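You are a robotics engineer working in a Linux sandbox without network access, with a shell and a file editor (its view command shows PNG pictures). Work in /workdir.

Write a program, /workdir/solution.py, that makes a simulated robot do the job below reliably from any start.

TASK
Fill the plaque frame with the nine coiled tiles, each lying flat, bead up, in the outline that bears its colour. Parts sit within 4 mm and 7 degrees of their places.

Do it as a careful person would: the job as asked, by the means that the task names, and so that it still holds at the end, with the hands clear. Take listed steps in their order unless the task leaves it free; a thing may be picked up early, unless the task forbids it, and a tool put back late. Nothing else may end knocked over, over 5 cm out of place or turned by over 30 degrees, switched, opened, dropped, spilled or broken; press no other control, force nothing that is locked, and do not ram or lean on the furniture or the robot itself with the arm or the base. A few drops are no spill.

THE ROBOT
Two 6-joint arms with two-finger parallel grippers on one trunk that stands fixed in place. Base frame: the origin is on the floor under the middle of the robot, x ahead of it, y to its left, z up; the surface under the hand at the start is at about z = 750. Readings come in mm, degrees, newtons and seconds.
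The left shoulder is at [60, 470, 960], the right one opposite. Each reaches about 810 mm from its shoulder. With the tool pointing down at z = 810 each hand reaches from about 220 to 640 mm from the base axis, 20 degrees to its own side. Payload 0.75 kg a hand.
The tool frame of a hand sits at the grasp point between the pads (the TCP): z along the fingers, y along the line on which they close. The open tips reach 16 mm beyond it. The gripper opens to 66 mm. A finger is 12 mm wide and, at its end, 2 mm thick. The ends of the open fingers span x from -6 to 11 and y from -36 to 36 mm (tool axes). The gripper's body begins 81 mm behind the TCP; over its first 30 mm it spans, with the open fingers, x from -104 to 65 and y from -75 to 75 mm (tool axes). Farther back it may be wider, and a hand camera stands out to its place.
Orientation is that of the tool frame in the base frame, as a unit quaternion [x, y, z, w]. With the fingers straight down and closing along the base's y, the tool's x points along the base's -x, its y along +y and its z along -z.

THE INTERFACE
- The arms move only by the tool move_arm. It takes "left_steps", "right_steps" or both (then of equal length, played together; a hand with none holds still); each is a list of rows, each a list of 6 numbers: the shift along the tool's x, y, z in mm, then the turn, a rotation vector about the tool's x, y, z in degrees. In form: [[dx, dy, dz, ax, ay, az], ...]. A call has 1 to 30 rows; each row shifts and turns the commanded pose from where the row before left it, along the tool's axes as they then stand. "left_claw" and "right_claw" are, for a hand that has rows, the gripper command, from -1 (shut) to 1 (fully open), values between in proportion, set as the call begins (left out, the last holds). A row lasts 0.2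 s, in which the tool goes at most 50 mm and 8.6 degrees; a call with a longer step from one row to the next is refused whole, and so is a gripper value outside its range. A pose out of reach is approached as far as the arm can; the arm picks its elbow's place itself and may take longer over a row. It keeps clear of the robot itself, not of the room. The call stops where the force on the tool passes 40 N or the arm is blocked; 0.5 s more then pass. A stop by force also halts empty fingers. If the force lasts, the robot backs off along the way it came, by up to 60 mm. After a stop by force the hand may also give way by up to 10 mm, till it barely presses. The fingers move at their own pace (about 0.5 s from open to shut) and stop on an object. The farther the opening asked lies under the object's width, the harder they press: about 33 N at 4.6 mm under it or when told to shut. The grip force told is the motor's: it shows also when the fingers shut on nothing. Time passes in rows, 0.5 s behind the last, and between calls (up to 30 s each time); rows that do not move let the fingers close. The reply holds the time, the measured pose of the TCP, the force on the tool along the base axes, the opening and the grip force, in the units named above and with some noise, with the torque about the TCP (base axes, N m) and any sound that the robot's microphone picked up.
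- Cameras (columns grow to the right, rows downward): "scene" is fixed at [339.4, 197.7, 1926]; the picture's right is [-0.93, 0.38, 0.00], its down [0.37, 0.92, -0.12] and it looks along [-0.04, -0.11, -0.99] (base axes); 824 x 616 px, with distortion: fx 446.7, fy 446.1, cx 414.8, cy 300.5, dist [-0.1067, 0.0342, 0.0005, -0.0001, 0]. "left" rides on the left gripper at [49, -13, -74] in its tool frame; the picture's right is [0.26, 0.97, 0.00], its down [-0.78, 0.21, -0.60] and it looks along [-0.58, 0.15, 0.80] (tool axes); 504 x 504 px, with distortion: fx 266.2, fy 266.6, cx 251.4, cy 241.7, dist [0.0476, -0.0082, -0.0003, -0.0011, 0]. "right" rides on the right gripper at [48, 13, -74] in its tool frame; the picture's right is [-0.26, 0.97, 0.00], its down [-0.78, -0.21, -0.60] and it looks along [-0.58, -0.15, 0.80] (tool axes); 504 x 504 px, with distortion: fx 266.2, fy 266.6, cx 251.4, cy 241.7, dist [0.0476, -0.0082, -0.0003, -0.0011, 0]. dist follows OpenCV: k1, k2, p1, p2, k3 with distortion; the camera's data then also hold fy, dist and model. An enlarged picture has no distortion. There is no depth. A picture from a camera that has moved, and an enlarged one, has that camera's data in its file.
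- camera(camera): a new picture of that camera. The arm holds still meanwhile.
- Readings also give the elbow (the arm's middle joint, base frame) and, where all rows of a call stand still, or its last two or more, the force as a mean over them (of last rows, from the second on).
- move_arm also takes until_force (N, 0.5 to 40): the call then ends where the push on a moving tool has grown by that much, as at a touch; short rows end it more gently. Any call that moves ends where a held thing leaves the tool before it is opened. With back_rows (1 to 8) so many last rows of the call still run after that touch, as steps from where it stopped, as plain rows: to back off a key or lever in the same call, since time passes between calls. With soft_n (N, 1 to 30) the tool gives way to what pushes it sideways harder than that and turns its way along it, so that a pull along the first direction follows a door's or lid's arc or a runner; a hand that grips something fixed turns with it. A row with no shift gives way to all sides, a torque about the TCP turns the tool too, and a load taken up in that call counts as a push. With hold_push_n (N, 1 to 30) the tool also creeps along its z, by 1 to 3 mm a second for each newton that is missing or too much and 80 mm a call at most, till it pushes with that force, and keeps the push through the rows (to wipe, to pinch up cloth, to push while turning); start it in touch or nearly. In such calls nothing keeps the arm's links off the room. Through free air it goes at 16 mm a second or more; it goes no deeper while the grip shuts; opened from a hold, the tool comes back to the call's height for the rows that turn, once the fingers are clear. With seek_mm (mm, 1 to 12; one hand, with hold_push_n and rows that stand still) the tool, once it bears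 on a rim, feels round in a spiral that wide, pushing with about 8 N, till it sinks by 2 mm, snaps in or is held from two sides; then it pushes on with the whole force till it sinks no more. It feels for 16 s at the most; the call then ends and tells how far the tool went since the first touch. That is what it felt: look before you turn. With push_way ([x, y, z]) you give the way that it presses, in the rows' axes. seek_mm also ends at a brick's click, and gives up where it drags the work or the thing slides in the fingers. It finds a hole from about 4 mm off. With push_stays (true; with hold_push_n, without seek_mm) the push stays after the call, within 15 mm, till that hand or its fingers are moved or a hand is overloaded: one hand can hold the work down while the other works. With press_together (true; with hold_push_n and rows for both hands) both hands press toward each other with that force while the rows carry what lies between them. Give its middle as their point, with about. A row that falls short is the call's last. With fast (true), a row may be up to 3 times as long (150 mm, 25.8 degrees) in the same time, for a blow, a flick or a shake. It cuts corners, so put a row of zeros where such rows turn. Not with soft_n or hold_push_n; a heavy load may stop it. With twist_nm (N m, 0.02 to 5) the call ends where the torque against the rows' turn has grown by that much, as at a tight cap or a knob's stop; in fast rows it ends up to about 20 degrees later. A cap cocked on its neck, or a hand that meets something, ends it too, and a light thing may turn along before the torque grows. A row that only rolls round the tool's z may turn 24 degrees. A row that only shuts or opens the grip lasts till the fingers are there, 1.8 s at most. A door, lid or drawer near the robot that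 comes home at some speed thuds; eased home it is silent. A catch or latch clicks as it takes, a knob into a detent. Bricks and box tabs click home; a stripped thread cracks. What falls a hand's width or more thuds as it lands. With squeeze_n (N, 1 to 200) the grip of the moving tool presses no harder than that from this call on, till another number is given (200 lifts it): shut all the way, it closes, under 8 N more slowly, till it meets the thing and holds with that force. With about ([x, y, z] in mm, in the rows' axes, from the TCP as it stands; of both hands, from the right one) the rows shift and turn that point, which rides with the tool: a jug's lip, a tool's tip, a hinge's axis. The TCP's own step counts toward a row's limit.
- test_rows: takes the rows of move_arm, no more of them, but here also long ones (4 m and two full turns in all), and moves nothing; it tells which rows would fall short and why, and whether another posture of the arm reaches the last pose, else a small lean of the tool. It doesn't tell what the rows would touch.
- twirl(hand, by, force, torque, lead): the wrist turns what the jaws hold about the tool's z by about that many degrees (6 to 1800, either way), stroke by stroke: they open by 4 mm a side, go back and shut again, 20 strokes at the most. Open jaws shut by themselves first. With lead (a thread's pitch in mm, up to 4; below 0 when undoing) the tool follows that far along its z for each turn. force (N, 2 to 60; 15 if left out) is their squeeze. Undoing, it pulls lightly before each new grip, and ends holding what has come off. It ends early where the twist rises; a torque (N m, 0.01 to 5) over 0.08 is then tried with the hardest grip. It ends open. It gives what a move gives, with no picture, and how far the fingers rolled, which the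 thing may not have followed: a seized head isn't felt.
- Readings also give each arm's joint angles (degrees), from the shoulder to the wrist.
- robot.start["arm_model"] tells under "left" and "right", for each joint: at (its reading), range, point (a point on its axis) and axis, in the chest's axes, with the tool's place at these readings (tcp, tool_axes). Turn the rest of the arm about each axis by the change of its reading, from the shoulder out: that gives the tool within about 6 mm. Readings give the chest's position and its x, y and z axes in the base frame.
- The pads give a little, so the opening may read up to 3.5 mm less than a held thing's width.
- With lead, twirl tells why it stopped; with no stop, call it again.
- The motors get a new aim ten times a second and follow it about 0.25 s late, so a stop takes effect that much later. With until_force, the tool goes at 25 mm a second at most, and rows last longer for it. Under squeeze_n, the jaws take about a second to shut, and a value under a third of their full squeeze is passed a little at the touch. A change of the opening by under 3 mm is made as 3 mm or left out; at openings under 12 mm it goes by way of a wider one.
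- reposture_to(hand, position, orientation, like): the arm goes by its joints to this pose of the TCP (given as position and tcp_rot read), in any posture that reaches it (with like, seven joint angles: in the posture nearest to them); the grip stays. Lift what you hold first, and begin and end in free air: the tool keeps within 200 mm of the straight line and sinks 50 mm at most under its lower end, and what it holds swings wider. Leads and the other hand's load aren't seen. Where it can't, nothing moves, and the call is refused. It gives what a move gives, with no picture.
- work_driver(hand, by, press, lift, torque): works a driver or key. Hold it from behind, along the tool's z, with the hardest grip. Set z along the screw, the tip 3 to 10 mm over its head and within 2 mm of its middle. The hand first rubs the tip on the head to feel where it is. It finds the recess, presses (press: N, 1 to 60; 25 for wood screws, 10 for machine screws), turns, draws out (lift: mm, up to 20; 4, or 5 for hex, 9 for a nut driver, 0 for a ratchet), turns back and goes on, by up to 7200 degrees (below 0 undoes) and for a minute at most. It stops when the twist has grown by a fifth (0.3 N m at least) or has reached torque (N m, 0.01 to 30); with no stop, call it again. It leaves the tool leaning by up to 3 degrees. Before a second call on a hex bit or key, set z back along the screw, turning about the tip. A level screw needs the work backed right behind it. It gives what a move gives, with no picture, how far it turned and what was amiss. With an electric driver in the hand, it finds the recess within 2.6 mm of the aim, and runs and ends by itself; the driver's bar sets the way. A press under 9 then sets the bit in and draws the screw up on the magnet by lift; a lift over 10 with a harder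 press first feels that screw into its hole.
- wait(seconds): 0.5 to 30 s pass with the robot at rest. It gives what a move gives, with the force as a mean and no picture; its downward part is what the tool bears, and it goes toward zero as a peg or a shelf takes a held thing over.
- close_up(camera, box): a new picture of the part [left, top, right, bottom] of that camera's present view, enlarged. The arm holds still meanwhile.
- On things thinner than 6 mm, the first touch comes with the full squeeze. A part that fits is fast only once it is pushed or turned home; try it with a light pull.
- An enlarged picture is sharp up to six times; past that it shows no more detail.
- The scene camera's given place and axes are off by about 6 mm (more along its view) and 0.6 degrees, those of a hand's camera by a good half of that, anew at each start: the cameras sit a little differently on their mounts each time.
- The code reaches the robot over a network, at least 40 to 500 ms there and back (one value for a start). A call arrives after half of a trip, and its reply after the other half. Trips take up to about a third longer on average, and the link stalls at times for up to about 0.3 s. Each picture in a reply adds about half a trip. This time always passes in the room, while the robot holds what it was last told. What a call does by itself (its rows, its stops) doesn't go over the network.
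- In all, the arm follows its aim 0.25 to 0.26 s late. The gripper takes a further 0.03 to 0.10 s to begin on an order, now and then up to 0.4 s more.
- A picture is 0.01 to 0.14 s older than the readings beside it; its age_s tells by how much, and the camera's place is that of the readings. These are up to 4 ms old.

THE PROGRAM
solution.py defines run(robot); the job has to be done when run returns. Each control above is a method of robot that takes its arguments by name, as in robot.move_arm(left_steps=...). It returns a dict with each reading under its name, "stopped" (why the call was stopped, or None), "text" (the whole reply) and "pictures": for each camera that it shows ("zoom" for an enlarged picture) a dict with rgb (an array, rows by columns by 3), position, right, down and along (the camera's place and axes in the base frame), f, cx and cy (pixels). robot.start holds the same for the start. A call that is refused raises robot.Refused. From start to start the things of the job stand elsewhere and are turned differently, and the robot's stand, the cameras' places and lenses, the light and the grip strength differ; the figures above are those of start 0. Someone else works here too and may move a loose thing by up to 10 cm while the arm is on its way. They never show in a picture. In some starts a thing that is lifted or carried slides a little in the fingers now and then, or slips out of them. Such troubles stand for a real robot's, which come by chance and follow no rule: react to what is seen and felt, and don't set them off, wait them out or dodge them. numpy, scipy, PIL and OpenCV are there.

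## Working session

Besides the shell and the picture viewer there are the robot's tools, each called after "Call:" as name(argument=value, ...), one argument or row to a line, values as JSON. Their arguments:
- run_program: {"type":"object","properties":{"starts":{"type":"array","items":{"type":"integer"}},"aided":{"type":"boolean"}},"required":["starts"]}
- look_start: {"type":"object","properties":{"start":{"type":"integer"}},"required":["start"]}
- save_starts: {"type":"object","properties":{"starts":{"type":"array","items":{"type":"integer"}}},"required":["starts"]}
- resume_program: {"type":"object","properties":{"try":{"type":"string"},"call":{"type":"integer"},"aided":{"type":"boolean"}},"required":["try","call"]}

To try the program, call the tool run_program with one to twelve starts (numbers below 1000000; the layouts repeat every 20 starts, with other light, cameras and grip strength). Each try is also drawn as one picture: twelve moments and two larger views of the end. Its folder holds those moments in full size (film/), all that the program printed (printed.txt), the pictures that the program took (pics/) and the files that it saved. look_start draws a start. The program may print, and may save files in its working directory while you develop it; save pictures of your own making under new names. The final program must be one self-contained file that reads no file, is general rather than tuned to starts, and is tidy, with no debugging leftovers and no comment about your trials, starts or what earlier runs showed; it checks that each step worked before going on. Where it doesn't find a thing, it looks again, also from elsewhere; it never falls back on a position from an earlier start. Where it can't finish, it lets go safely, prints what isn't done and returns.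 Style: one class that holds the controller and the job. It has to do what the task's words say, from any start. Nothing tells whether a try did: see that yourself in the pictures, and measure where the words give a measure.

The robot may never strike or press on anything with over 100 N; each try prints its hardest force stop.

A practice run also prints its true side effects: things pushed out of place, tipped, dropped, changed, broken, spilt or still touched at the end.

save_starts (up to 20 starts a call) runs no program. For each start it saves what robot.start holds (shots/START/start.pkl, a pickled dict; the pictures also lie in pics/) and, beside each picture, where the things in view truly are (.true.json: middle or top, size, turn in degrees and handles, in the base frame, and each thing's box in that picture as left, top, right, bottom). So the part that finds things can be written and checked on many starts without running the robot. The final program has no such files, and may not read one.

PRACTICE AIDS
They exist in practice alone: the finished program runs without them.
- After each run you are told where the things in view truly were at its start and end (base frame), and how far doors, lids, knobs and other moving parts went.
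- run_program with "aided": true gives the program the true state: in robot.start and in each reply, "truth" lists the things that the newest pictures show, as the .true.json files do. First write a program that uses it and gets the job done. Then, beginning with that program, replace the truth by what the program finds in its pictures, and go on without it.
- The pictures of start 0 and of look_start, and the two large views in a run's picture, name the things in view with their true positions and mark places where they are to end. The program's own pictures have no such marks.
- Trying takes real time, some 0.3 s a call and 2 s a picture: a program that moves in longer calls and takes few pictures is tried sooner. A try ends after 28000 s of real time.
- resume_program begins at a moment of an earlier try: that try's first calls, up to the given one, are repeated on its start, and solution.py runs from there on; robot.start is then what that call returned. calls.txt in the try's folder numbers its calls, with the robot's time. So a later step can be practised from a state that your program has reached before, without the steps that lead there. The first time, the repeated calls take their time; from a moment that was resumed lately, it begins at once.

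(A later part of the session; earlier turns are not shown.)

```bash
cd /workdir && cat src/c_arm.py src/z_debug.py build.sh
```

```text
# ---------------------------------------------------------------- the arms

Chain = namedtuple("Chain", "points axes angles tool")
JOINTS = [0, 1, 3, 4, 5, 6]           # the third of the seven readings is no joint
DOWN = pose(turn=(0, 180, 0))
FULL_OPENING = 66.0
ERROR_SIZES = np.array([1.0, 1.5, 1.5, 2.5, 2.5, 2.5, 10, 10, 5, 1.0, 1.0, 0.3])


def make_chain(model, chest):
    tool = np.eye(4)
    tool[:3, :3] = Rotation.from_matrix(np.transpose(model["tool_axes"])).as_matrix()
    tool[:3, 3] = model["tcp"]
    return Chain(apply(chest, model["point"])[JOINTS], unit(np.array(model["axis"])[JOINTS]) @ chest[:3, :3].T,
                 np.array(model["at"])[JOINTS], chest @ tool)


def forward(chain, joints):
    """The tool's pose, a point on each joint's axis, and the axes."""
    link, points, axes = np.eye(4), [], []
    for point, axis, angle in zip(chain.points, chain.axes, joints - chain.angles):
        points.append(apply(link, point))
        axes.append(link[:3, :3] @ axis)
        hinge = pose(turn=angle * axis)
        hinge[:3, 3] = point - hinge[:3, :3] @ point
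        link = link @ hinge
    return link @ chain.tool, np.array(points), np.array(axes)


def levers(points, axes, place):
    """How a place shifts and turns for each degree about each axis."""
    return np.c_[np.radians(np.cross(axes, place - points)), axes].T


def solve_joints(chain, goal, joints):
    """The joint angles near the given ones that bring the tool to a pose."""
    for _ in range(60):
        tool, points, axes = forward(chain, joints)
        miss, jacobian = difference(goal, tool), levers(points, axes, tool[:3, 3])
        if np.abs(miss).max() < 1e-3:
            break
        step = np.linalg.solve(jacobian.T @ jacobian + 1e-3 * np.eye(6), jacobian.T @ miss)
        joints = joints + step * min(1, 15 / np.abs(step).max())
    return joints


def half_turns(angle):
    return (angle + 180) % 360 - 180


def bearing(chain, position):
    x, y = (position - chain.points[1])[:2]
    return np.degrees(np.arctan2(y, x))


def to_stance(chain, tool):
    """A downward tool pose as position, lean about x and y, and roll away from the arm's own bearing."""
    upright = tool @ DOWN
    axis = np.cross((0, 0, 1), upright[:3, 2])
    lean = axis * tilt_of(upright) / (np.linalg.norm(axis) + 1e-12)
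    return np.r_[tool[:3, 3], lean[:2], half_turns(yaw_of(upright) - bearing(chain, tool[:3, 3]))]


def from_stance(chain, stance):
    yaw = stance[5] + bearing(chain, stance[:3])
    return pose(stance[:3], (*stance[3:5], 0)) @ flat_pose(0, 0, 0, yaw) @ DOWN


def route(chain, start, goal, step=30.0, turn=7.0):
    """Poses along the straight way between two downward poses, on which the wrist keeps within its roll."""
    first, last = to_stance(chain, start), to_stance(chain, goal)
    count = 1
    while True:
        poses = [from_stance(chain, stance) for stance in np.linspace(first, last, count + 1)]
        rows = np.array(rows_through(poses))
        excess = max(np.linalg.norm(rows[:, :3], axis=1).max() / step, np.linalg.norm(rows[:, 3:], axis=1).max() / turn)
        if excess <= 1:
            return poses[1:]
        count = int(count * excess) + 1


def rows_through(poses):
    steps = [inverse(before) @ after for before, after in zip(poses, poses[1:])]
    return [[*map(float, step[:3, 3]), *map(float, turn_of(step))] for step in steps]


def make_arm(name, start):
    """What is known about one arm.

    Its errors are six joint offsets, a shift of its foot and a bend of its hand.
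    Its lag is how far the joints trail their command on the way down.
    """
    chest = pose(start["chest position"])
    chest[:3, :3] = Rotation.from_matrix(np.transpose(start["chest axes"])).as_matrix()
    chain = make_chain(start["arm_model"][name], chest)
    mount = inverse(read_pose(start, name)) @ make_view(start["pictures"][name]).camera
    return SimpleNamespace(name=name, side=np.sign(chain.points[0, 1]), chain=chain, mount=mount, eye=mount,
                           errors=np.zeros(12), covariance=np.diag(ERROR_SIZES ** 2), lag=np.zeros(6),
                           joints=chain.angles, tool=chain.tool, command=read_pose(start, name),
                           opening=FULL_OPENING, held=None)


def read_pose(reply, name):
    tool = pose(reply[f"{name}_position"])
    tool[:3, :3] = Rotation.from_quat(reply[f"{name}_tcp_rot"]).as_matrix()
    return tool


def true_tool(arm):
    """Where the fingers are, as far as the arm's errors are known."""
    return pose(arm.errors[6:9]) @ forward(arm.chain, arm.joints + arm.errors[:6])[0] @ pose(turn=arm.errors[9:])


def command_for(arm, goal):
    """The pose to command so that the fingers come to the goal."""
    goal = pose(-arm.errors[6:9]) @ goal @ pose(turn=-arm.errors[9:])
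    seed = np.array([-bearing(arm.chain, goal[:3, 3]), 30, 80, 0, 70, to_stance(arm.chain, goal)[5]])
    return forward(arm.chain, solve_joints(arm.chain, goal, seed) - arm.errors[:6] + arm.lag)[0]


def hand_view(arm, picture):
    """A picture of an arm's camera, placed by what is known of the arm's errors."""
    view = make_view(picture)
    camera = arm.tool @ arm.eye @ inverse(forward(arm.chain, arm.joints)[0] @ arm.mount) @ view.camera
    return view._replace(camera=camera, hand=(inverse(arm.eye), arm.opening))


def tool_in(view):
    """The tool's pose at the moment of a hand camera's picture."""
    return view.camera @ view.hand[0]


def learn_errors(arm, seen, known, doubt):
    """Corrects the arm's errors by a known thing that its camera sees; gives where it is seen then."""
    tool, (_, points, axes) = arm.tool, forward(arm.chain, arm.joints + arm.errors[:6])
    jacobian = np.c_[levers(points, axes, seen[:3, 3]), np.eye(6, 3), levers(tool[:3, 3], tool[:3, :3].T, seen[:3, 3])]
    miss, covariance = difference(known, seen), arm.covariance + np.diag((0.05 * ERROR_SIZES) ** 2)
    trust = np.linalg.inv(jacobian @ covariance @ jacobian.T + np.diag(np.square(doubt)))
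    if miss @ trust @ miss < 30:
        gain = covariance @ jacobian.T @ trust
        arm.errors, arm.covariance = arm.errors + gain @ miss, covariance - gain @ jacobian @ covariance
        arm.tool = true_tool(arm)
    return arm.tool @ inverse(tool) @ seen


# ---------------------------------------------------------------- ways to hold a tile

GRIP_POINT = np.array([2.3, 0.0, 10.3])       # where the bead's middle lies between the pads
BODY = np.array([(-104, 35, -81), (-104, -35, -81), (68, 35, -70), (68, -35, -70),
                 (25, 75, -81), (25, -75, -81), (-40, 75, -81), (-40, -75, -81)])
LEANS = np.repeat([0, 8, -8, 15, -15, 22, -22, 29, -29], 36)
GRASPS = np.array([flat_pose(*BEAD, 10 * index) @ pose(turn=(0, lean, 0)) @ DOWN
                   @ pose(-GRIP_POINT) for index, lean in enumerate(LEANS)])
HOPELESS = 60.0


def squash(view):
    """How the fingers' squeeze narrows the tile that they hold, as a mapping of the base frame."""
    return tool_in(view) @ np.diag([1, np.clip(view.hand[1] / BEAD_WIDTH, 0.8, 1), 1, 1]) @ inverse(tool_in(view))


def strain(arm, tools):
    """How awkward each of these tool poses is for an arm."""
    shoulder = arm.chain.points[1] + arm.errors[6:9]
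    wrists = tools[:, :3, 3] - np.linalg.norm(arm.chain.tool[:3, 3] - arm.chain.points[4]) * tools[:, :3, 2] - shoulder
    stretch = np.linalg.norm(wrists + (0, 0, 50), axis=1)
    yaws = np.arctan2(-tools[:, 1, 0] - tools[:, 0, 1], tools[:, 1, 1] - tools[:, 0, 0])
    roll = np.abs(half_turns(np.degrees(yaws - np.arctan2(wrists[:, 1], wrists[:, 0]))))
    body = tools[:, None, 0, :3] @ BODY.T
    nearest, farthest = tools[:, 0, 3] + body.min((1, 2)), tools[:, 0, 3] + body.max((1, 2))
    return ((np.maximum(stretch - 535, 0) / 20) ** 2 + HOPELESS * (stretch > 578)
            + (np.maximum(roll - 135, 0) / 15) ** 2 + HOPELESS * (roll > 160)
            + (np.maximum(184 - nearest, 0) / 5) ** 2
            + np.maximum(body.max((1, 2)) - 70, 0) / 8 * np.clip((farthest - 380) / 60, 0, 1)
            + (np.degrees(np.arccos(-np.clip(tools[:, 2, 2], -1, 1))) / 13) ** 2)


def blindness(tile):
    """For each grasp, how little of the plaque the hand's camera sees while the tile is set in."""
    marks = grid(*PAPER, 0.0, 8.0).reshape(-1, 3) - (*tile.home, 0)
    ahead, aside = GRASPS[:, :3, 0] @ marks.T, GRASPS[:, :3, 1] @ marks.T
    seen = (ahead > 5) & (ahead < 70) & (np.abs(aside) < 95) & (insets(tile, marks).min(1) < -5)
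    return (np.maximum(90 - seen.sum(1), 0) / 30) ** 2


def clear_spots(view, plaque, places):
    """Places where the table or a board is bare and even, and the middle of the robot's reach is near."""
    step, centre = 4.0, flat_pose(340, 0, BOARD_Z, 0)
    plane = grid(200, 240, 0.0, step)
    image = cv2.medianBlur(np.log(sample(view, centre, plane) + 20).astype(np.float32), 3)
    edges = cv2.morphologyEx(image, cv2.MORPH_GRADIENT, np.ones((3, 3))).max(-1)
    roughness = cv2.dilate(edges, cv2.getStructuringElement(cv2.MORPH_ELLIPSE, (19, 19)))[12:-12:3, 15:-15:3]
    points = apply(centre, plane[12:-12:3, 15:-15:3])
    free = off_plaque(plaque, points, 48) & (points[..., 0] > 245)
    for place in places:
        free &= np.linalg.norm(points[..., :2] - place[:2, 3], axis=-1) > 92
    return points[free], np.minimum(roughness[free] / 0.12, 4) ** 2


import pickle, time, traceback
np.set_printoptions(precision=2,suppress=True,linewidth=200)
LOGF=open('debug.txt','w'); REC=[]
def dbg(*a): print(*a,file=LOGF,flush=True)
def six(T): return np.r_[T[:3,3],turn_of(T@flat_pose(0,0,0,-yaw_of(T)))[:2],yaw_of(T)]
class Spy:
    def __init__(s,r): s.r=r; s.start=r.start; s.Refused=r.Refused; s.n=0; s.last=r.start
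    def __getattr__(s,k):
        def f(**kw):
            s.n+=1; r=getattr(s.r,k)(**kw); s.last=r
            if k in('move_arm','reposture_to') and (r['stopped'] or not r['text'].startswith('clock') or 'sound' in r['text'] or 'hear' in r['text']): dbg('!!',s.n,k,r['stopped'],[l for l in r['text'].split('\n') if not l.startswith(('left_','right_','chest'))])
            if k=='test_rows' and 'short' in r['text']: dbg('  test',r['text'][:150].replace('\n',' '))
            if k=='camera' and kw['camera']!='scene' and 'truth' in r:
                c=np.array(r['pictures'][kw['camera']]['position']); ts=[t for t in r['truth'] if t['name']=='coiled tile']
                if ts: t=min(ts,key=lambda t:np.linalg.norm(t['centre']-c-85*np.array(r['pictures'][kw['camera']]['along']))); dbg('  true',t['centre'],t['yaw'],t['tilt'],t['foot_top_z'])
            return r
        return f
def spy(name,show):
    f=globals()[name]
    def g(*a,**k):
        t=time.time(); r=f(*a,**k); show(a,k,r,time.time()-t); return r
    globals()[name]=g
def small(v): return (SPY.n,v.camera,v.lens,v.hand)
DEPTH=[0]
def _fit(a,k,r,t):
    dbg('  #%d fit_tile %s score %.2f sup %.0f'%(SPY.n,a[1].colour,r.score,r.support),six(r.pose),'moved',difference(r.pose,a[2])); REC.append(('tile',small(a[0]),a[1].colour,a[2],a[3:],k,tuple(r)))
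spy('fit_tile',_fit)
def _ref(a,k,r,t):
    if len(a)>4 or 'edges' in k:
        dbg('  #%d plaque score %.2f sup %.0f'%(SPY.n,r.score,r.support),six(r.pose),'moved',difference(r.pose,a[5] if len(a)>5 else a[1]))
        REC.append(('plaque',small(a[0]),[(t.colour,l) for t,l in a[2]],a[1],[(t.colour,l) for t,l in a[3]] if len(a)>3 else [],a[5:],tuple(r)))
spy('refine',_ref)
spy('search_plaque',lambda a,k,r,t: dbg('  search_plaque %.2f'%r[1],difference(r[0],a[1])))
spy('find_fingertips',lambda a,k,r,t: dbg('  tips',r))
spy('learn_errors',lambda a,k,r,t: (dbg('  learn',a[0].name,'miss',difference(a[2],a[1]),'->',difference(a[2],r),'E',a[0].errors.round(1)),REC.append(('learn',a[0].name,a[0].joints,inverse(a[0].tool@a[0].eye)@r,a[2],a[3],a[0].eye))))
spy('roomiest_seat',lambda a,k,r,t: dbg('  seat',a[0].colour,difference(r,home_of(a[0]))[[0,1,5]],'room %.2f'%room(a[0],r,a[1])))
def _held(a,k,r,t):
    dbg('  #%d held %s score %.2f sup %.0f'%(SPY.n,a[1].colour,r.score,r.support),'bead',apply(inverse(a[3])@r.pose,BEAD),'turned',difference(inverse(a[3])@r.pose,inverse(a[3])@a[2])[3:]); REC.append(('held',small(a[0]),a[1].colour,a[2],a[3:],k,tuple(r)))
spy('fit_held',_held)
def rad(arm,v): return np.r_[apply(flat_pose(0,0,0,-bearing(arm.chain,arm.tool[:3,3])),v[:3]),v[3:]]
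class Debug(PlaqueFiller):
    def plan(s,colour):
        r=PlaqueFiller.plan(s,colour); f=lambda T:to_stance(r[0].chain,T@r[1]).round().astype(int).tolist()
        dbg('#%d PLAN'%SPY.n,colour,r[0].name,'take',f(s.places[colour]),'put',f(s.plaque@home_of(TILES[colour]) if r[2] is None else r[2]),'relay' if r[2] is not None else '','tilt %.0f'%tilt_of(s.places[colour])); return r
    def is_near(s,arm,goal,height,l,a):
        r=PlaqueFiller.is_near(s,arm,goal,height,l,a); dbg('   near',height,r,rad(arm,-s.miss(arm,goal,height))); return r
    def steer(s,arm,goal,height,turn=False):
        PlaqueFiller.steer(s,arm,goal,height,turn); dbg('   steer',height,rad(arm,-s.miss(arm,goal,height))); REC.append(('steer',arm.name,height,solve_joints(arm.chain,arm.command,arm.joints),arm.joints,SPY.last['clock'],s.miss(arm,goal,height)))
    def touch_down(s,arm,goal):
        PlaqueFiller.touch_down(s,arm,goal); dbg('   touch',rad(arm,-s.miss(arm,goal,0)),SPY.last[arm.name+'_contact_force'])
    def grip(s,arm,opening):
        T=arm.tool; PlaqueFiller.grip(s,arm,opening); dbg('   grip',opening,arm.opening,difference(arm.tool,T))
    def see_plaque(s,view,cover,guess,reach):
        s.P=PlaqueFiller.see_plaque(s,view,cover,guess,reach); return s.P
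    def see_held(s,arm,view):
        PlaqueFiller.see_held(s,arm,view)
        if hasattr(s,'P') and arm.tool[2,3]<800:
            t=TILES[arm.held[0]]; L=inverse(s.P)@tool_in(view)@arm.held[1]; z=outline(t,L)[:,2]
            if z.min()<12: dbg('   DOWN',t.colour,difference(L,home_of(t))[[0,1,5]].round(1),'z',z.round(1),'room %.2f'%room(t,levelled(L,0),s.laid))
    def confirm(s,arm,colour,plaque,landed):
        try: PlaqueFiller.confirm(s,arm,colour,plaque,landed)
        finally:
            if colour in s.places: L=inverse(s.plaque)@s.places[colour]; dbg('   CONF',difference(L,home_of(TILES[colour])).round(1))
    def check(s):
        PlaqueFiller.check(s); dbg('#%d LAID'%SPY.n,{c:difference(l,home_of(TILES[c]))[[0,1,5]].round(1).tolist() for c,l in s.laid.items()},'known',len(s.places))
    def recover(s):
        dbg('#%d SETBACK'%SPY.n,traceback.format_exc().strip().split('\n')[-1]); PlaqueFiller.recover(s)
def run(robot):
    global SPY
    SPY=Spy(robot); job=Debug(SPY); t=time.time()
    try: MAIN(job)
    finally:
        dbg('time',time.time()-t); pickle.dump(REC,open('rec.pkl','wb'))
def MAIN(job): job.run()
#!/bin/bash
cd /workdir
if [ "$1" = final ]; then cat src/[a-y]_*.py > solution.py; else cat src/*.py $1 > solution.py; fi
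python3 -m py_compile solution.py && wc -l solution.py
```

```bash
cd /workdir && sed -n 1,290p src/d_job.py
```

```text
# ---------------------------------------------------------------- the job

ORDER = ("pink", "green", "beige", "brown", "white", "purple", "yellow", "blue", "red")
TRAVEL_Z = 862.0
SLANT = np.array([0.16, 0.25, 1.0])   # outward, around and up: on this line no joint has to turn back
WIDE = 38.0                           # the opening with which the fingers pass the bead
LOOSE = (20, 20, 6, 8, 8, 15)         # doubts about a pose: that of a tile on the table,
FLAT = (20, 20, 0.2, 0.1, 0.1, 15)    # and that of a thing known to lie flat
GOOD_FIT = 0.62
SHIFT_ONLY = np.array([1, 1, 1, 0, 0, 0])
MOST_STEPS, MOST_TRIES, MOST_SEARCHES = 70, 8, 3


class Setback(Exception):
    """A step has failed, and the robot has to look again."""


class PlaqueFiller:
    """Finds the plaque and the tiles, and sets the tiles in one by one under the hand cameras' eyes."""

    def __init__(self, robot):
        self.robot = robot
        self.troubles = (Setback, robot.Refused)
        self.arms = [make_arm(name, robot.start) for name in ("left", "right")]
        self.scene = make_view(robot.start["pictures"]["scene"])
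        self.scene_shift = np.eye(4)
        self.plaque = self.rim_look = self.dot_hues = None
        self.places = {}              # the tiles whose poses are known
        self.laid = {}                # those of them that lie flat in the plaque, in its axes
        self.tries = dict.fromkeys(ORDER, 0)
        self.searches = 0
        self.needs_survey = True
        self.note(robot.start)

    def run(self):
        for arm in self.arms:
            self.find_fingers(arm, self.robot.start["pictures"][arm.name])
            self.synchronize(arm)
        for _ in range(MOST_STEPS):
            try:
                if not self.advance():
                    break
            except self.troubles as trouble:
                print(f"Setback: {trouble}.")
                self.recover()
        with suppress(*self.troubles):
            self.park()
        if self.plaque is None:
            print("The plaque was not found.")
        left_over = self.unfinished()
        print(f"Not in place: {', '.join(left_over)}." if left_over else "All nine tiles lie in their outlines.")

    def advance(self):
        """Takes stock and does what is to be done next; tells whether there was anything."""
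        self.check()
        wanted = self.wanted()
        if wanted:
            self.tries[wanted[0]] += 1
            self.bring(wanted[0])
        elif len(self.places) < len(TILES) and self.searches < MOST_SEARCHES:
            self.searches += 1
            self.needs_survey = True
            self.scout()
        else:
            return False
        return True

    def unfinished(self):
        def in_place(colour):
            miss = difference(self.laid[colour], home_of(TILES[colour]))
            return np.hypot(*miss[:2]) < 3.3 and abs(miss[5]) < 5

        return [colour for colour in ORDER if colour not in self.laid or not in_place(colour)]

    def wanted(self):
        """The tiles to move. First come those that lie astray on the plaque or crowd the next one's outline."""
        wanted = [colour for colour in self.unfinished() if colour in self.places and self.tries[colour] < MOST_TRIES]
        wanted.sort(key=lambda colour: off_plaque(self.plaque, self.places[colour][:3, 3], 15))
        if wanted:
            tile = TILES[wanted[0]]
            others = {colour: place for colour, place in self.laid.items() if colour != tile.colour}
            if room(tile, roomiest_seat(tile, others), others) < -0.3:
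                nearest = min(others, key=lambda colour: gap(tile, home_of(tile, SPREAD), TILES[colour], others[colour]))
                if self.tries[nearest] < MOST_TRIES / 2:
                    wanted.insert(0, nearest)
        return wanted

    # ------------------------------------------------------------ moving

    def note(self, reply):
        for arm in self.arms:
            angles = np.array(reply[f"{arm.name}_joint angles"])[JOINTS]
            arm.joints = solve_joints(arm.chain, read_pose(reply, arm.name), angles)
            arm.tool, arm.opening = true_tool(arm), reply[f"{arm.name}_grip_width"]

    def follow(self, arm, poses, opening=None):
        """Commands the arm through poses in the terms of its readings."""
        grip = {} if opening is None else {f"{arm.name}_claw": 2 * opening / FULL_OPENING - 1}
        for first in range(0, len(poses), 30):
            part = poses[first:first + 30]
            reply = self.robot.move_arm(**{f"{arm.name}_steps": rows_through([arm.command, *part])}, **grip)
            self.note(reply)
            arm.command = part[-1]
            stopped = reply["stopped"] or ("short" in reply["text"] and "out of reach")
            if stopped:
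                arm.command = read_pose(reply, arm.name)
            if arm.held and arm.opening < 6:
                colour, arm.held = arm.held[0], None
                self.forget(colour)
                raise Setback(f"the {colour} tile slipped out of the fingers")
            if stopped:
                raise Setback(f"the {arm.name} arm was stopped ({stopped})")

    def synchronize(self, arm):
        """Gives the arm a known commanded pose, since the rows only tell changes of it."""
        goal = raised(forward(arm.chain, arm.joints)[0], 10)
        with suppress(self.robot.Refused):
            self.note(self.robot.reposture_to(
                hand=arm.name, position=goal[:3, 3].tolist(), like=np.insert(arm.joints, 2, 0).tolist(),
                orientation=Rotation.from_matrix(goal[:3, :3]).as_quat().tolist()))
            arm.command = goal

    def go(self, arm, *goals, opening=None):
        poses = [arm.command]
        for goal in goals:
            poses += route(arm.chain, poses[-1], command_for(arm, goal))
        self.follow(arm, poses[1:], opening)

    def shift(self, arm, change):
        self.follow(arm, route(arm.chain, arm.command, moved(arm.command, change)))

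    def grip(self, arm, opening):
        self.follow(arm, [arm.command] * 3, opening)

    def lift(self, arm, z=TRAVEL_Z - 8):
        """Rises straight to a height: the first row takes up the friction of the joints that turn back."""
        reach = np.linalg.norm((arm.tool[:3, 3] - arm.chain.points[1])[:2])
        joints = solve_joints(arm.chain, arm.command, arm.joints) - (0, reach / 260, 0.6, 0, -0.5, 0)
        start = forward(arm.chain, joints)[0]
        self.follow(arm, [start, *route(arm.chain, start, raised(start, max(z - arm.tool[2, 3], 0)), step=12)])

    def slanted(self, arm, goal, height):
        """The pose at a height above the goal on the slant that leads down to it."""
        return pose(apply(flat_pose(0, 0, 0, bearing(arm.chain, goal[:3, 3])), height * SLANT)) @ goal

    def travel(self, arm, goal, height, opening=None):
        """Goes over everything on the boards, and down the slant to a height above the goal."""
        over = self.slanted(arm, goal, max(TRAVEL_Z - goal[2, 3], height + 25))
        self.go(arm, over, self.slanted(arm, goal, height), opening=opening)
        arm.lag = np.clip(solve_joints(arm.chain, arm.command, arm.joints) - arm.joints, -2.5, 2.5)

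    def miss(self, arm, goal, height):
        """The shift and the turn that bring a tile in the hand from where it is to a height over its goal."""
        tile = arm.held[1] if arm.held else pose(GRIP_POINT)
        return difference(self.slanted(arm, goal, height) @ tile, arm.tool @ tile)

    def is_near(self, arm, goal, height, length, angle):
        miss = self.miss(arm, goal, height)
        return np.hypot(*miss[:2]) < length and np.linalg.norm(miss[3:]) < angle

    def steer(self, arm, goal, height, turn=False):
        """One step down the slant that makes up for where the arm has got to."""
        change = difference(self.slanted(arm, goal, height), arm.tool)
        if not turn or np.linalg.norm(change[3:]) < 0.45:
            change = self.miss(arm, goal, height) * SHIFT_ONLY
        self.shift(arm, change)

    def touch_down(self, arm, goal):
        """Lowers the held tile straight toward the goal, and eases the press if something bears it sooner."""
        change = self.miss(arm, goal, 0)
        self.follow(arm, [moved(arm.command, change * (1, 1, share, 0, 0, 0)) for share in (0.1, 0.4, 0.7, 1)])
        press = -self.miss(arm, goal, 0)[2]
        if press > 4.5:
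            self.shift(arm, np.array([0, 0, min(press - 2, 12), 0, 0, 0]))

    def rest(self, arm):
        self.go(arm, flat_pose(330, 520 * arm.side, 900, 0) @ DOWN)

    def is_parked(self, arm):
        return arm.tool[0, 3] < 200 and arm.tool[2, 3] > 1000 and abs(arm.tool[1, 3]) > 700

    def park(self):
        """Swings both arms away from the table."""
        for arm in self.arms:
            if not self.is_parked(arm):
                self.go(arm, flat_pose(360, 470 * arm.side, 1050, 0) @ DOWN,
                        flat_pose(110, 765 * arm.side, 1050, 80 * arm.side) @ DOWN)

    def unpark(self, arm):
        if self.is_parked(arm):
            self.go(arm, flat_pose(360, 470 * arm.side, 1000, 0) @ DOWN)

    def recover(self):
        """Gets the hands empty and out of the way."""
        for arm in self.arms:
            for attempt in range(4):
                with suppress(*self.troubles):
                    self.retreat(arm, choosy=attempt < 2)
                    break

    def retreat(self, arm, choosy):
        if not arm.held and arm.opening < WIDE - 5:
            self.grip(arm, WIDE)
        if arm.tool[2, 3] < TRAVEL_Z - 25:
            self.lift(arm)
        if not self.is_parked(arm):
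            self.synchronize(arm)
            self.rest(arm)
        if arm.held:
            self.set_down(arm, self.spot_aside(arm) if choosy else levelled(self.places[arm.held[0]], BOARD_Z))

    # ------------------------------------------------------------ looking from afar

    def scene_view(self, picture):
        view = make_view(picture)
        return view._replace(camera=self.scene_shift @ view.camera)

    def overview(self):
        self.scene = self.scene_view(self.robot.camera(camera="scene")["pictures"]["scene"])
        return self.scene

    def zoom(self, centre, radius, arm=None):
        """An enlarged picture of the table around the origin of a pose, by the scene camera or by an arm's."""
        whole = self.look(arm) if arm else self.scene
        size = np.array(whole.rgb.shape[1::-1])
        ring = project(whole, pose(centre[:3, 3]), [(radius, 0, 0), (0, radius, 0), (-radius, 0, 0), (0, -radius, 0)])
        half = size * np.clip(np.linalg.norm(ring - ring.mean(0), axis=1).max() / size[1], 1 / 12, 1 / 2)
        middle = np.clip(ring.mean(0), half, size - half)
        box = np.r_[middle - half, middle + half].round().astype(int).tolist()
        picture = self.robot.close_up(camera=arm.name if arm else "scene", box=box)["pictures"]["zoom"]
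        return hand_view(arm, picture) if arm else self.scene_view(picture)

    def check(self):
        """Measures the plaque and the tiles in it, and looks for whatever has got lost."""
        if self.plaque is not None and self.inspect():
            self.park()
            for name in self.inspect():
                self.forget(name)
        if self.needs_survey:
            self.survey()

    def forget(self, colour):
        self.places.pop(colour, None)
        self.laid.pop(colour, None)
        self.needs_survey = True

    def survey(self):
        """Looks from above for whatever is not found yet, with the arms out of the way."""
        self.park()
        if self.plaque is None:
            self.find_plaque(bright_rectangles(self.overview(), 5))
        for radius in (190, 135) if self.plaque is not None else ():
            spacing = 1.25 * radius
            lattice = [flat_pose(x, y, BOARD_Z, 0) for x in np.arange(170 + spacing / 2, 640, spacing)
                       for y in np.arange(-540 + spacing / 2, 860, spacing)]
            lattice.sort(key=lambda place: abs(place[0, 3] - self.plaque[0, 3]) + distance(place, self.plaque) / 4)
            for centre in lattice:
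                self.find_tiles(centre, radius)
        self.needs_survey = False

    def scout(self):
        """Looks over the table with the hand cameras for what the scene camera has not found."""
        rectangles = []
        for arm in self.arms:
            self.unpark(arm)
            for y in (620, 450, 280, 110) if arm.side > 0 else (-400, -230, -60):
                if len(self.places) < len(TILES):
                    self.go(arm, flat_pose(290, y, 1000, 0) @ DOWN)
                if self.plaque is None:
                    rectangles += bright_rectangles(self.look(arm), 1)
                for x in (290, 450) if self.plaque is not None else ():
                    self.find_tiles(flat_pose(x, y, BOARD_Z, 0), 135, arm)
            self.park()
        self.find_plaque(rectangles)

    def find_plaque(self, guesses):
        for guess in guesses:
            view = self.zoom(guess, 150)
            yaws = [half + yaw for half in (0, 180) for yaw in range(-10, 11, 2)]
            place = search_plaque(view, guess, [], 30, yaws)[0]
            for _ in range(2):
                fit = refine(view, place, [], edges=lambda frame, reach: paper_marks(view, frame, [], reach),
                             doubt=(20, 20, 15, 0.2, 0.2, 15))
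                place = fit.pose
            if fit.score > 0.4:
                self.scene_shift = pose((0, 0, FLOOR_Z - place[2, 3]))
                self.plaque = levelled(place, FLOOR_Z)
                self.rim_look = rim_profiles(view, place, 0)[2]
                dots = grid(3, 3, 0.0, 1.0).reshape(-1, 3)
```

```bash
cd /workdir && sed -n 290,570p src/d_job.py
```

```text
                dots = grid(3, 3, 0.0, 1.0).reshape(-1, 3)
                self.dot_hues = {colour: hue_at(view, place @ home_of(tile), dots) for colour, tile in TILES.items()}
                return

    def find_tiles(self, centre, radius, arm=None):
        if len(self.places) < len(TILES):
            view = self.zoom(centre, radius, arm)
            for matches in spot_tiles(view, centre[:2, 3], radius):
                self.identify(view, matches)

    def identify(self, view, matches):
        """Takes a patch of cord for the tile whose shape and colour it has, if there is one."""
        def likeness(colour, fit):
            hue = hue_at(view, fit.pose, cord_points(TILES[colour])[0])
            return fit.score - 0.15 * np.linalg.norm(hue - self.dot_hues[colour])

        likeliest = sorted(TILES, key=lambda colour: -likeness(colour, matches[colour]))[:4]
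        if any(distance(matches[likeliest[0]].pose, place) < 20 for place in self.places.values()):
            return
        found = []
        for colour in (colour for colour in likeliest if colour not in self.laid):
            for half in (0, 180):
                fit = fit_tile(view, TILES[colour], matches[colour].pose @ flat_pose(0, 0, 0, half), 8, 8, doubt=LOOSE)
                if fit.score > 0.7 and fit.support > 80:
                    found.append((likeness(colour, fit), colour, fit))
            if any(fit.score > 0.8 for *_, fit in found):
                break
        if found:
            _, colour, fit = max(found, key=lambda item: item[0])
            self.places[colour] = fit.pose

    def inspect(self):
        """Measures the plaque and the tiles in it from above; gives the names of what does not show."""
        guess, laid = self.plaque, [(TILES[colour], local) for colour, local in self.laid.items()]

        def edges(frame, width):
            cover = [(tile, frame @ local) for tile, local in laid]
            return join_marks([paper_marks(view, frame, cover, width), rim_marks(view, frame, self.rim_look, width)])

        for far in (False, True):
            if far:
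                guess = search_plaque(self.zoom(guess, 220), guess, laid, 120, range(-45, 46, 3))[0]
            view = self.zoom(guess, 135)
            fit = refine(view, search_plaque(view, guess, laid, 12, range(-4, 5))[0], [], edges=edges, doubt=FLAT)
            if fit.score > 0.4:
                break
        else:
            return ["plaque"]
        self.plaque, unseen = levelled(fit.pose, FLOOR_Z), []
        for tile, local in laid:
            found = fit_tile(view, tile, self.plaque @ local, 5, 4, doubt=FLAT)
            if found.score > 0.5:
                self.places[tile.colour] = found.pose
                self.laid[tile.colour] = levelled(inverse(self.plaque) @ found.pose, 0)
            else:
                unseen.append(tile.colour)
        return unseen

    # ------------------------------------------------------------ looking from close by

    def find_fingers(self, arm, picture):
        """Learns where the camera sits on the hand from where it sees the fingertips."""
        view = make_view(picture)
        shift, score = find_fingertips(view, view.camera @ inverse(arm.mount), arm.opening)
        if score > 0.45:
            arm.eye = pose(-shift) @ arm.mount

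    def look(self, arm):
        return hand_view(arm, self.robot.camera(camera=arm.name)["pictures"][arm.name])

    def see_tile(self, view, colour, guess, reach):
        """The pose of a tile that lies under the open hand."""
        for start, turn in ((guess, 12), (levelled(guess, guess[2, 3]), 32)):
            fit = fit_tile(view, TILES[colour], start, reach, turn)
            if fit.score > GOOD_FIT and fit.support > 40:
                return fit.pose
        self.forget(colour)
        raise Setback(f"the {colour} tile is not where it was")

    def see_held(self, arm, view):
        """Brings up to date how the tile sits in the fingers."""
        (colour, local), tool = arm.held, tool_in(view)
        view, tile = view._replace(camera=inverse(squash(view)) @ view.camera), TILES[colour]
        fit = fit_held(view, tile, tool @ local, tool)
        if fit.score < GOOD_FIT:
            fit = fit_held(view, tile, fit_tile(view, tile, tool @ local, 8, 36, doubt=(5, 3, 3, 8, 8, 30)).pose, tool)
        if fit.score < GOOD_FIT:
            raise Setback(f"the {colour} tile does not sit in the fingers as it should")
        arm.held = colour, inverse(tool) @ fit.pose

    def see_plaque(self, view, cover, guess, reach):
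        """The plaque's pose, by its printed lines and the tiles in it; cover is a tile over it, as (tile, pose)."""
        laid = [(TILES[colour], local) for colour, local in self.laid.items()]

        def edges(frame, width):
            return paper_marks(view, frame, [cover, *((tile, frame @ local) for tile, local in laid)], width)

        place = search_plaque(view, guess, laid, reach, range(-6, 7, 2), [cover])[0] if reach else guess
        fit = refine(view, place, laid, [cover], edges, guess,
                     (20, 20, 6, 3, 3, 10) if reach else (1, 1, 1, 0.5, 0.5, 0.5))
        if fit.score < 0.5 or fit.support < 15:
            raise Setback("the plaque is not where it was")
        return fit.pose

    def see_both(self, arm, plaque, reach):
        """Looks at the held tile and the plaque under it; gives the plaque's pose."""
        view = self.look(arm)
        self.see_held(arm, view)
        colour, local = arm.held
        return self.see_plaque(view, (TILES[colour], squash(view) @ tool_in(view) @ local), plaque, reach)

    # ------------------------------------------------------------ planning

    def reachable(self, arm, tools):
        poses = [arm.command]
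        for tool in tools:
            over = raised(tool, TRAVEL_Z - tool[2, 3])
            for goal in (over, tool, over):
                poses += route(arm.chain, poses[-1], command_for(arm, goal), step=300, turn=70)
        return "short" not in self.robot.test_rows(**{f"{arm.name}_steps": rows_through(poses[:31])})["text"]

    def options(self, colour):
        """Ways to move a tile on, the best first, as (cost, arm, grasp, spot); with no spot it goes to its outline."""
        tile = TILES[colour]
        takes = [strain(arm, self.places[colour] @ GRASPS) for arm in self.arms]
        seats = [1.5 * strain(arm, self.plaque @ home_of(tile) @ GRASPS) + blindness(tile) for arm in self.arms]
        options = [(cost, arm, grasp, None) for arm, take, seat in zip(self.arms, takes, seats)
                   for cost, grasp in zip(take + seat, GRASPS)]
        if min(option[0] for option in options) > 12:
            for spot, roughness in self.relay_spots(colour):
                stops = [strain(arm, spot @ GRASPS) for arm in self.arms]
                onward = min((stop + seat).min() for stop, seat in zip(stops, seats))
                for arm, take, stop in zip(self.arms, takes, stops):
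                    best = (take + stop).argmin()
                    options.append((take[best] + stop[best] + onward + roughness + 10, arm, GRASPS[best], spot))
        return sorted((option for option in options if option[0] < HOPELESS), key=lambda option: option[0])

    def relay_spots(self, colour):
        """Free places for a tile that both hands reach, as (pose, roughness)."""
        others = [place for other, place in self.places.items() if other != colour]
        points, roughness = clear_spots(self.overview(), self.plaque, others)
        stretch = np.max([np.linalg.norm((points - arm.chain.points[1])[:, :2], axis=1) for arm in self.arms], 0)
        best = np.argsort(roughness + (np.maximum(stretch - 530, 0) / 22) ** 2)[:8]
        return [(flat_pose(*points[index], yaw), roughness[index]) for index in best for yaw in range(0, 360, 20)]

    def spot_aside(self, arm):
        """Where to lay the held tile down: where it was taken, unless that is on the plaque or awkward."""
        self.inspect()
        colour, local = arm.held
        origin = levelled(self.places[colour], BOARD_Z)
        spots = [(origin, -5 if off_plaque(self.plaque, origin[:3, 3], 40) else HOPELESS), *self.relay_spots(colour)]
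        costs = strain(arm, np.array([spot @ inverse(local) for spot, _ in spots])) + [cost for _, cost in spots]
        return spots[costs.argmin()][0]

    def plan(self, colour):
        for _, arm, grasp, spot in self.options(colour)[:25]:
            goal = self.plaque @ home_of(TILES[colour]) if spot is None else spot
            if self.reachable(arm, [self.places[colour] @ grasp, goal @ grasp]):
                return arm, grasp, spot
        raise Setback(f"no hand can bring the {colour} tile to its outline")

    # ------------------------------------------------------------ handling tiles

    def bring(self, colour):
        arm, grasp, spot = self.plan(colour)
        self.unpark(arm)
        self.pick(arm, colour, grasp)
        if spot is None:
            self.seat(arm)
        else:
            self.set_down(arm, spot)

    def pick(self, arm, colour, grasp):
        """Takes a tile by its bead and lifts it."""
        known = place = self.places[colour]
        for _ in range(6):
            self.travel(arm, place @ grasp, 45, WIDE)
            place = learn_errors(arm, self.see_tile(self.look(arm), colour, place, 40), known, (3, 3, 5, 4, 4, 1.5))
            if not self.is_near(arm, place @ grasp, 45, 8, 6):
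                continue
            self.steer(arm, place @ grasp, 30, turn=True)
            self.steer(arm, place @ grasp, 17)
            place = self.see_tile(self.look(arm), colour, place, 6)
            self.steer(arm, place @ grasp, 8)
            self.steer(arm, place @ grasp, 0)
            local = inverse(arm.tool) @ place
            if (np.abs(apply(local, BEAD) - GRIP_POINT) < (2.5, 3.5, 2.5)).all():
                break
            self.lift(arm)
        else:
            raise Setback(f"the fingers did not get to the {colour} bead")
        self.laid.pop(colour, None)
        self.grip(arm, 0)
        if not 8 < arm.opening < 19:
            self.forget(colour)
            raise Setback(f"the fingers did not close on the {colour} bead")
        local[1, 3] -= apply(local, BEAD)[1]
        arm.held = colour, local
        self.lift(arm)

    def seat(self, arm):
        """Lowers the held tile into its outline, again and again if it catches on a wall or a neighbour."""
        colour, plaque, caught = arm.held[0], self.plaque, 0
        tile = TILES[colour]
        aim = best = roomiest_seat(tile, self.laid)

        def goal(height=RIM):
            return raised(plaque @ aim @ inverse(arm.held[1]), height)

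        for attempt in range(12):
            self.travel(arm, goal(), 35)
            plaque = self.see_both(arm, plaque, 35)
            if attempt == 0:
                plaque = learn_errors(arm, plaque, self.plaque, (2, 2, 1.5, 0.5, 0.5, 0.7))
            if not self.is_near(arm, goal(), 35, 4 + attempt, 3 + attempt / 2):
                continue
            self.steer(arm, goal(), 22, turn=True)
            self.steer(arm, goal(), 11)
            plaque = self.see_both(arm, plaque, 0)
            self.steer(arm, goal(), 6)
            self.steer(arm, goal(), 1.5)
            miss = self.miss(arm, goal(), 1.5)
            if np.hypot(*miss[:2]) < 1.2 + 0.1 * attempt and abs(miss[5]) < 1.2 + 0.1 * attempt:
                self.touch_down(arm, goal(-1.5))
                view = self.look(arm)
                self.see_held(arm, view)
                landed = inverse(plaque) @ tool_in(view) @ arm.held[1]
                if outline(tile, landed)[:, 2].max() < 5:
                    self.let_go(arm, self.plaque @ landed)
                    self.confirm(arm, colour, plaque, landed)
                    return
                caught += 1
                if caught == 4:
                    break
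                aim = moved(aim, 0.5 * np.clip(difference(best, landed), -2, 2) * (1, 1, 0, 0, 0, 0))
            self.lift(arm, goal(45)[2, 3])
        raise Setback(f"the {colour} tile does not go in")

    def confirm(self, arm, colour, plaque, landed):
        """Makes sure that a tile that has been let go lies flat on the plaque's floor."""
        view = self.look(arm)
        place = self.see_tile(view, colour, plaque @ landed, 6)
        local = inverse(self.see_plaque(view, (TILES[colour], place), plaque, 6)) @ place
        self.places[colour] = self.plaque @ local
        if tilt_of(local) > 4 or local[2, 3] > 4:
            raise Setback(f"the {colour} tile does not lie flat")
        self.laid[colour] = levelled(local, 0)
        self.rest(arm)

    def set_down(self, arm, spot):
        """Lays the held tile on the table or on a board, and sees where it has come to lie."""
        colour, local = arm.held
        goal = spot @ inverse(local)
        self.travel(arm, goal, 35)
        self.steer(arm, goal, 18, turn=True)
        self.steer(arm, goal, 6)
        self.touch_down(arm, raised(goal, TABLE_Z - BOARD_Z - 2))
        place = arm.tool @ local
        self.let_go(arm, levelled(place, place[2, 3]))
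        self.rest(arm)
        fit = fit_tile(self.zoom(spot, 0), TILES[colour], self.places[colour], 25, 20, doubt=LOOSE)
        self.places[colour] = fit.pose
        if fit.score < 0.5:
            self.forget(colour)

    def let_go(self, arm, place):
        self.places[arm.held[0]], arm.held = place, None
        self.grip(arm, WIDE)
        self.lift(arm)


def run(robot):
    PlaqueFiller(robot).run()
```

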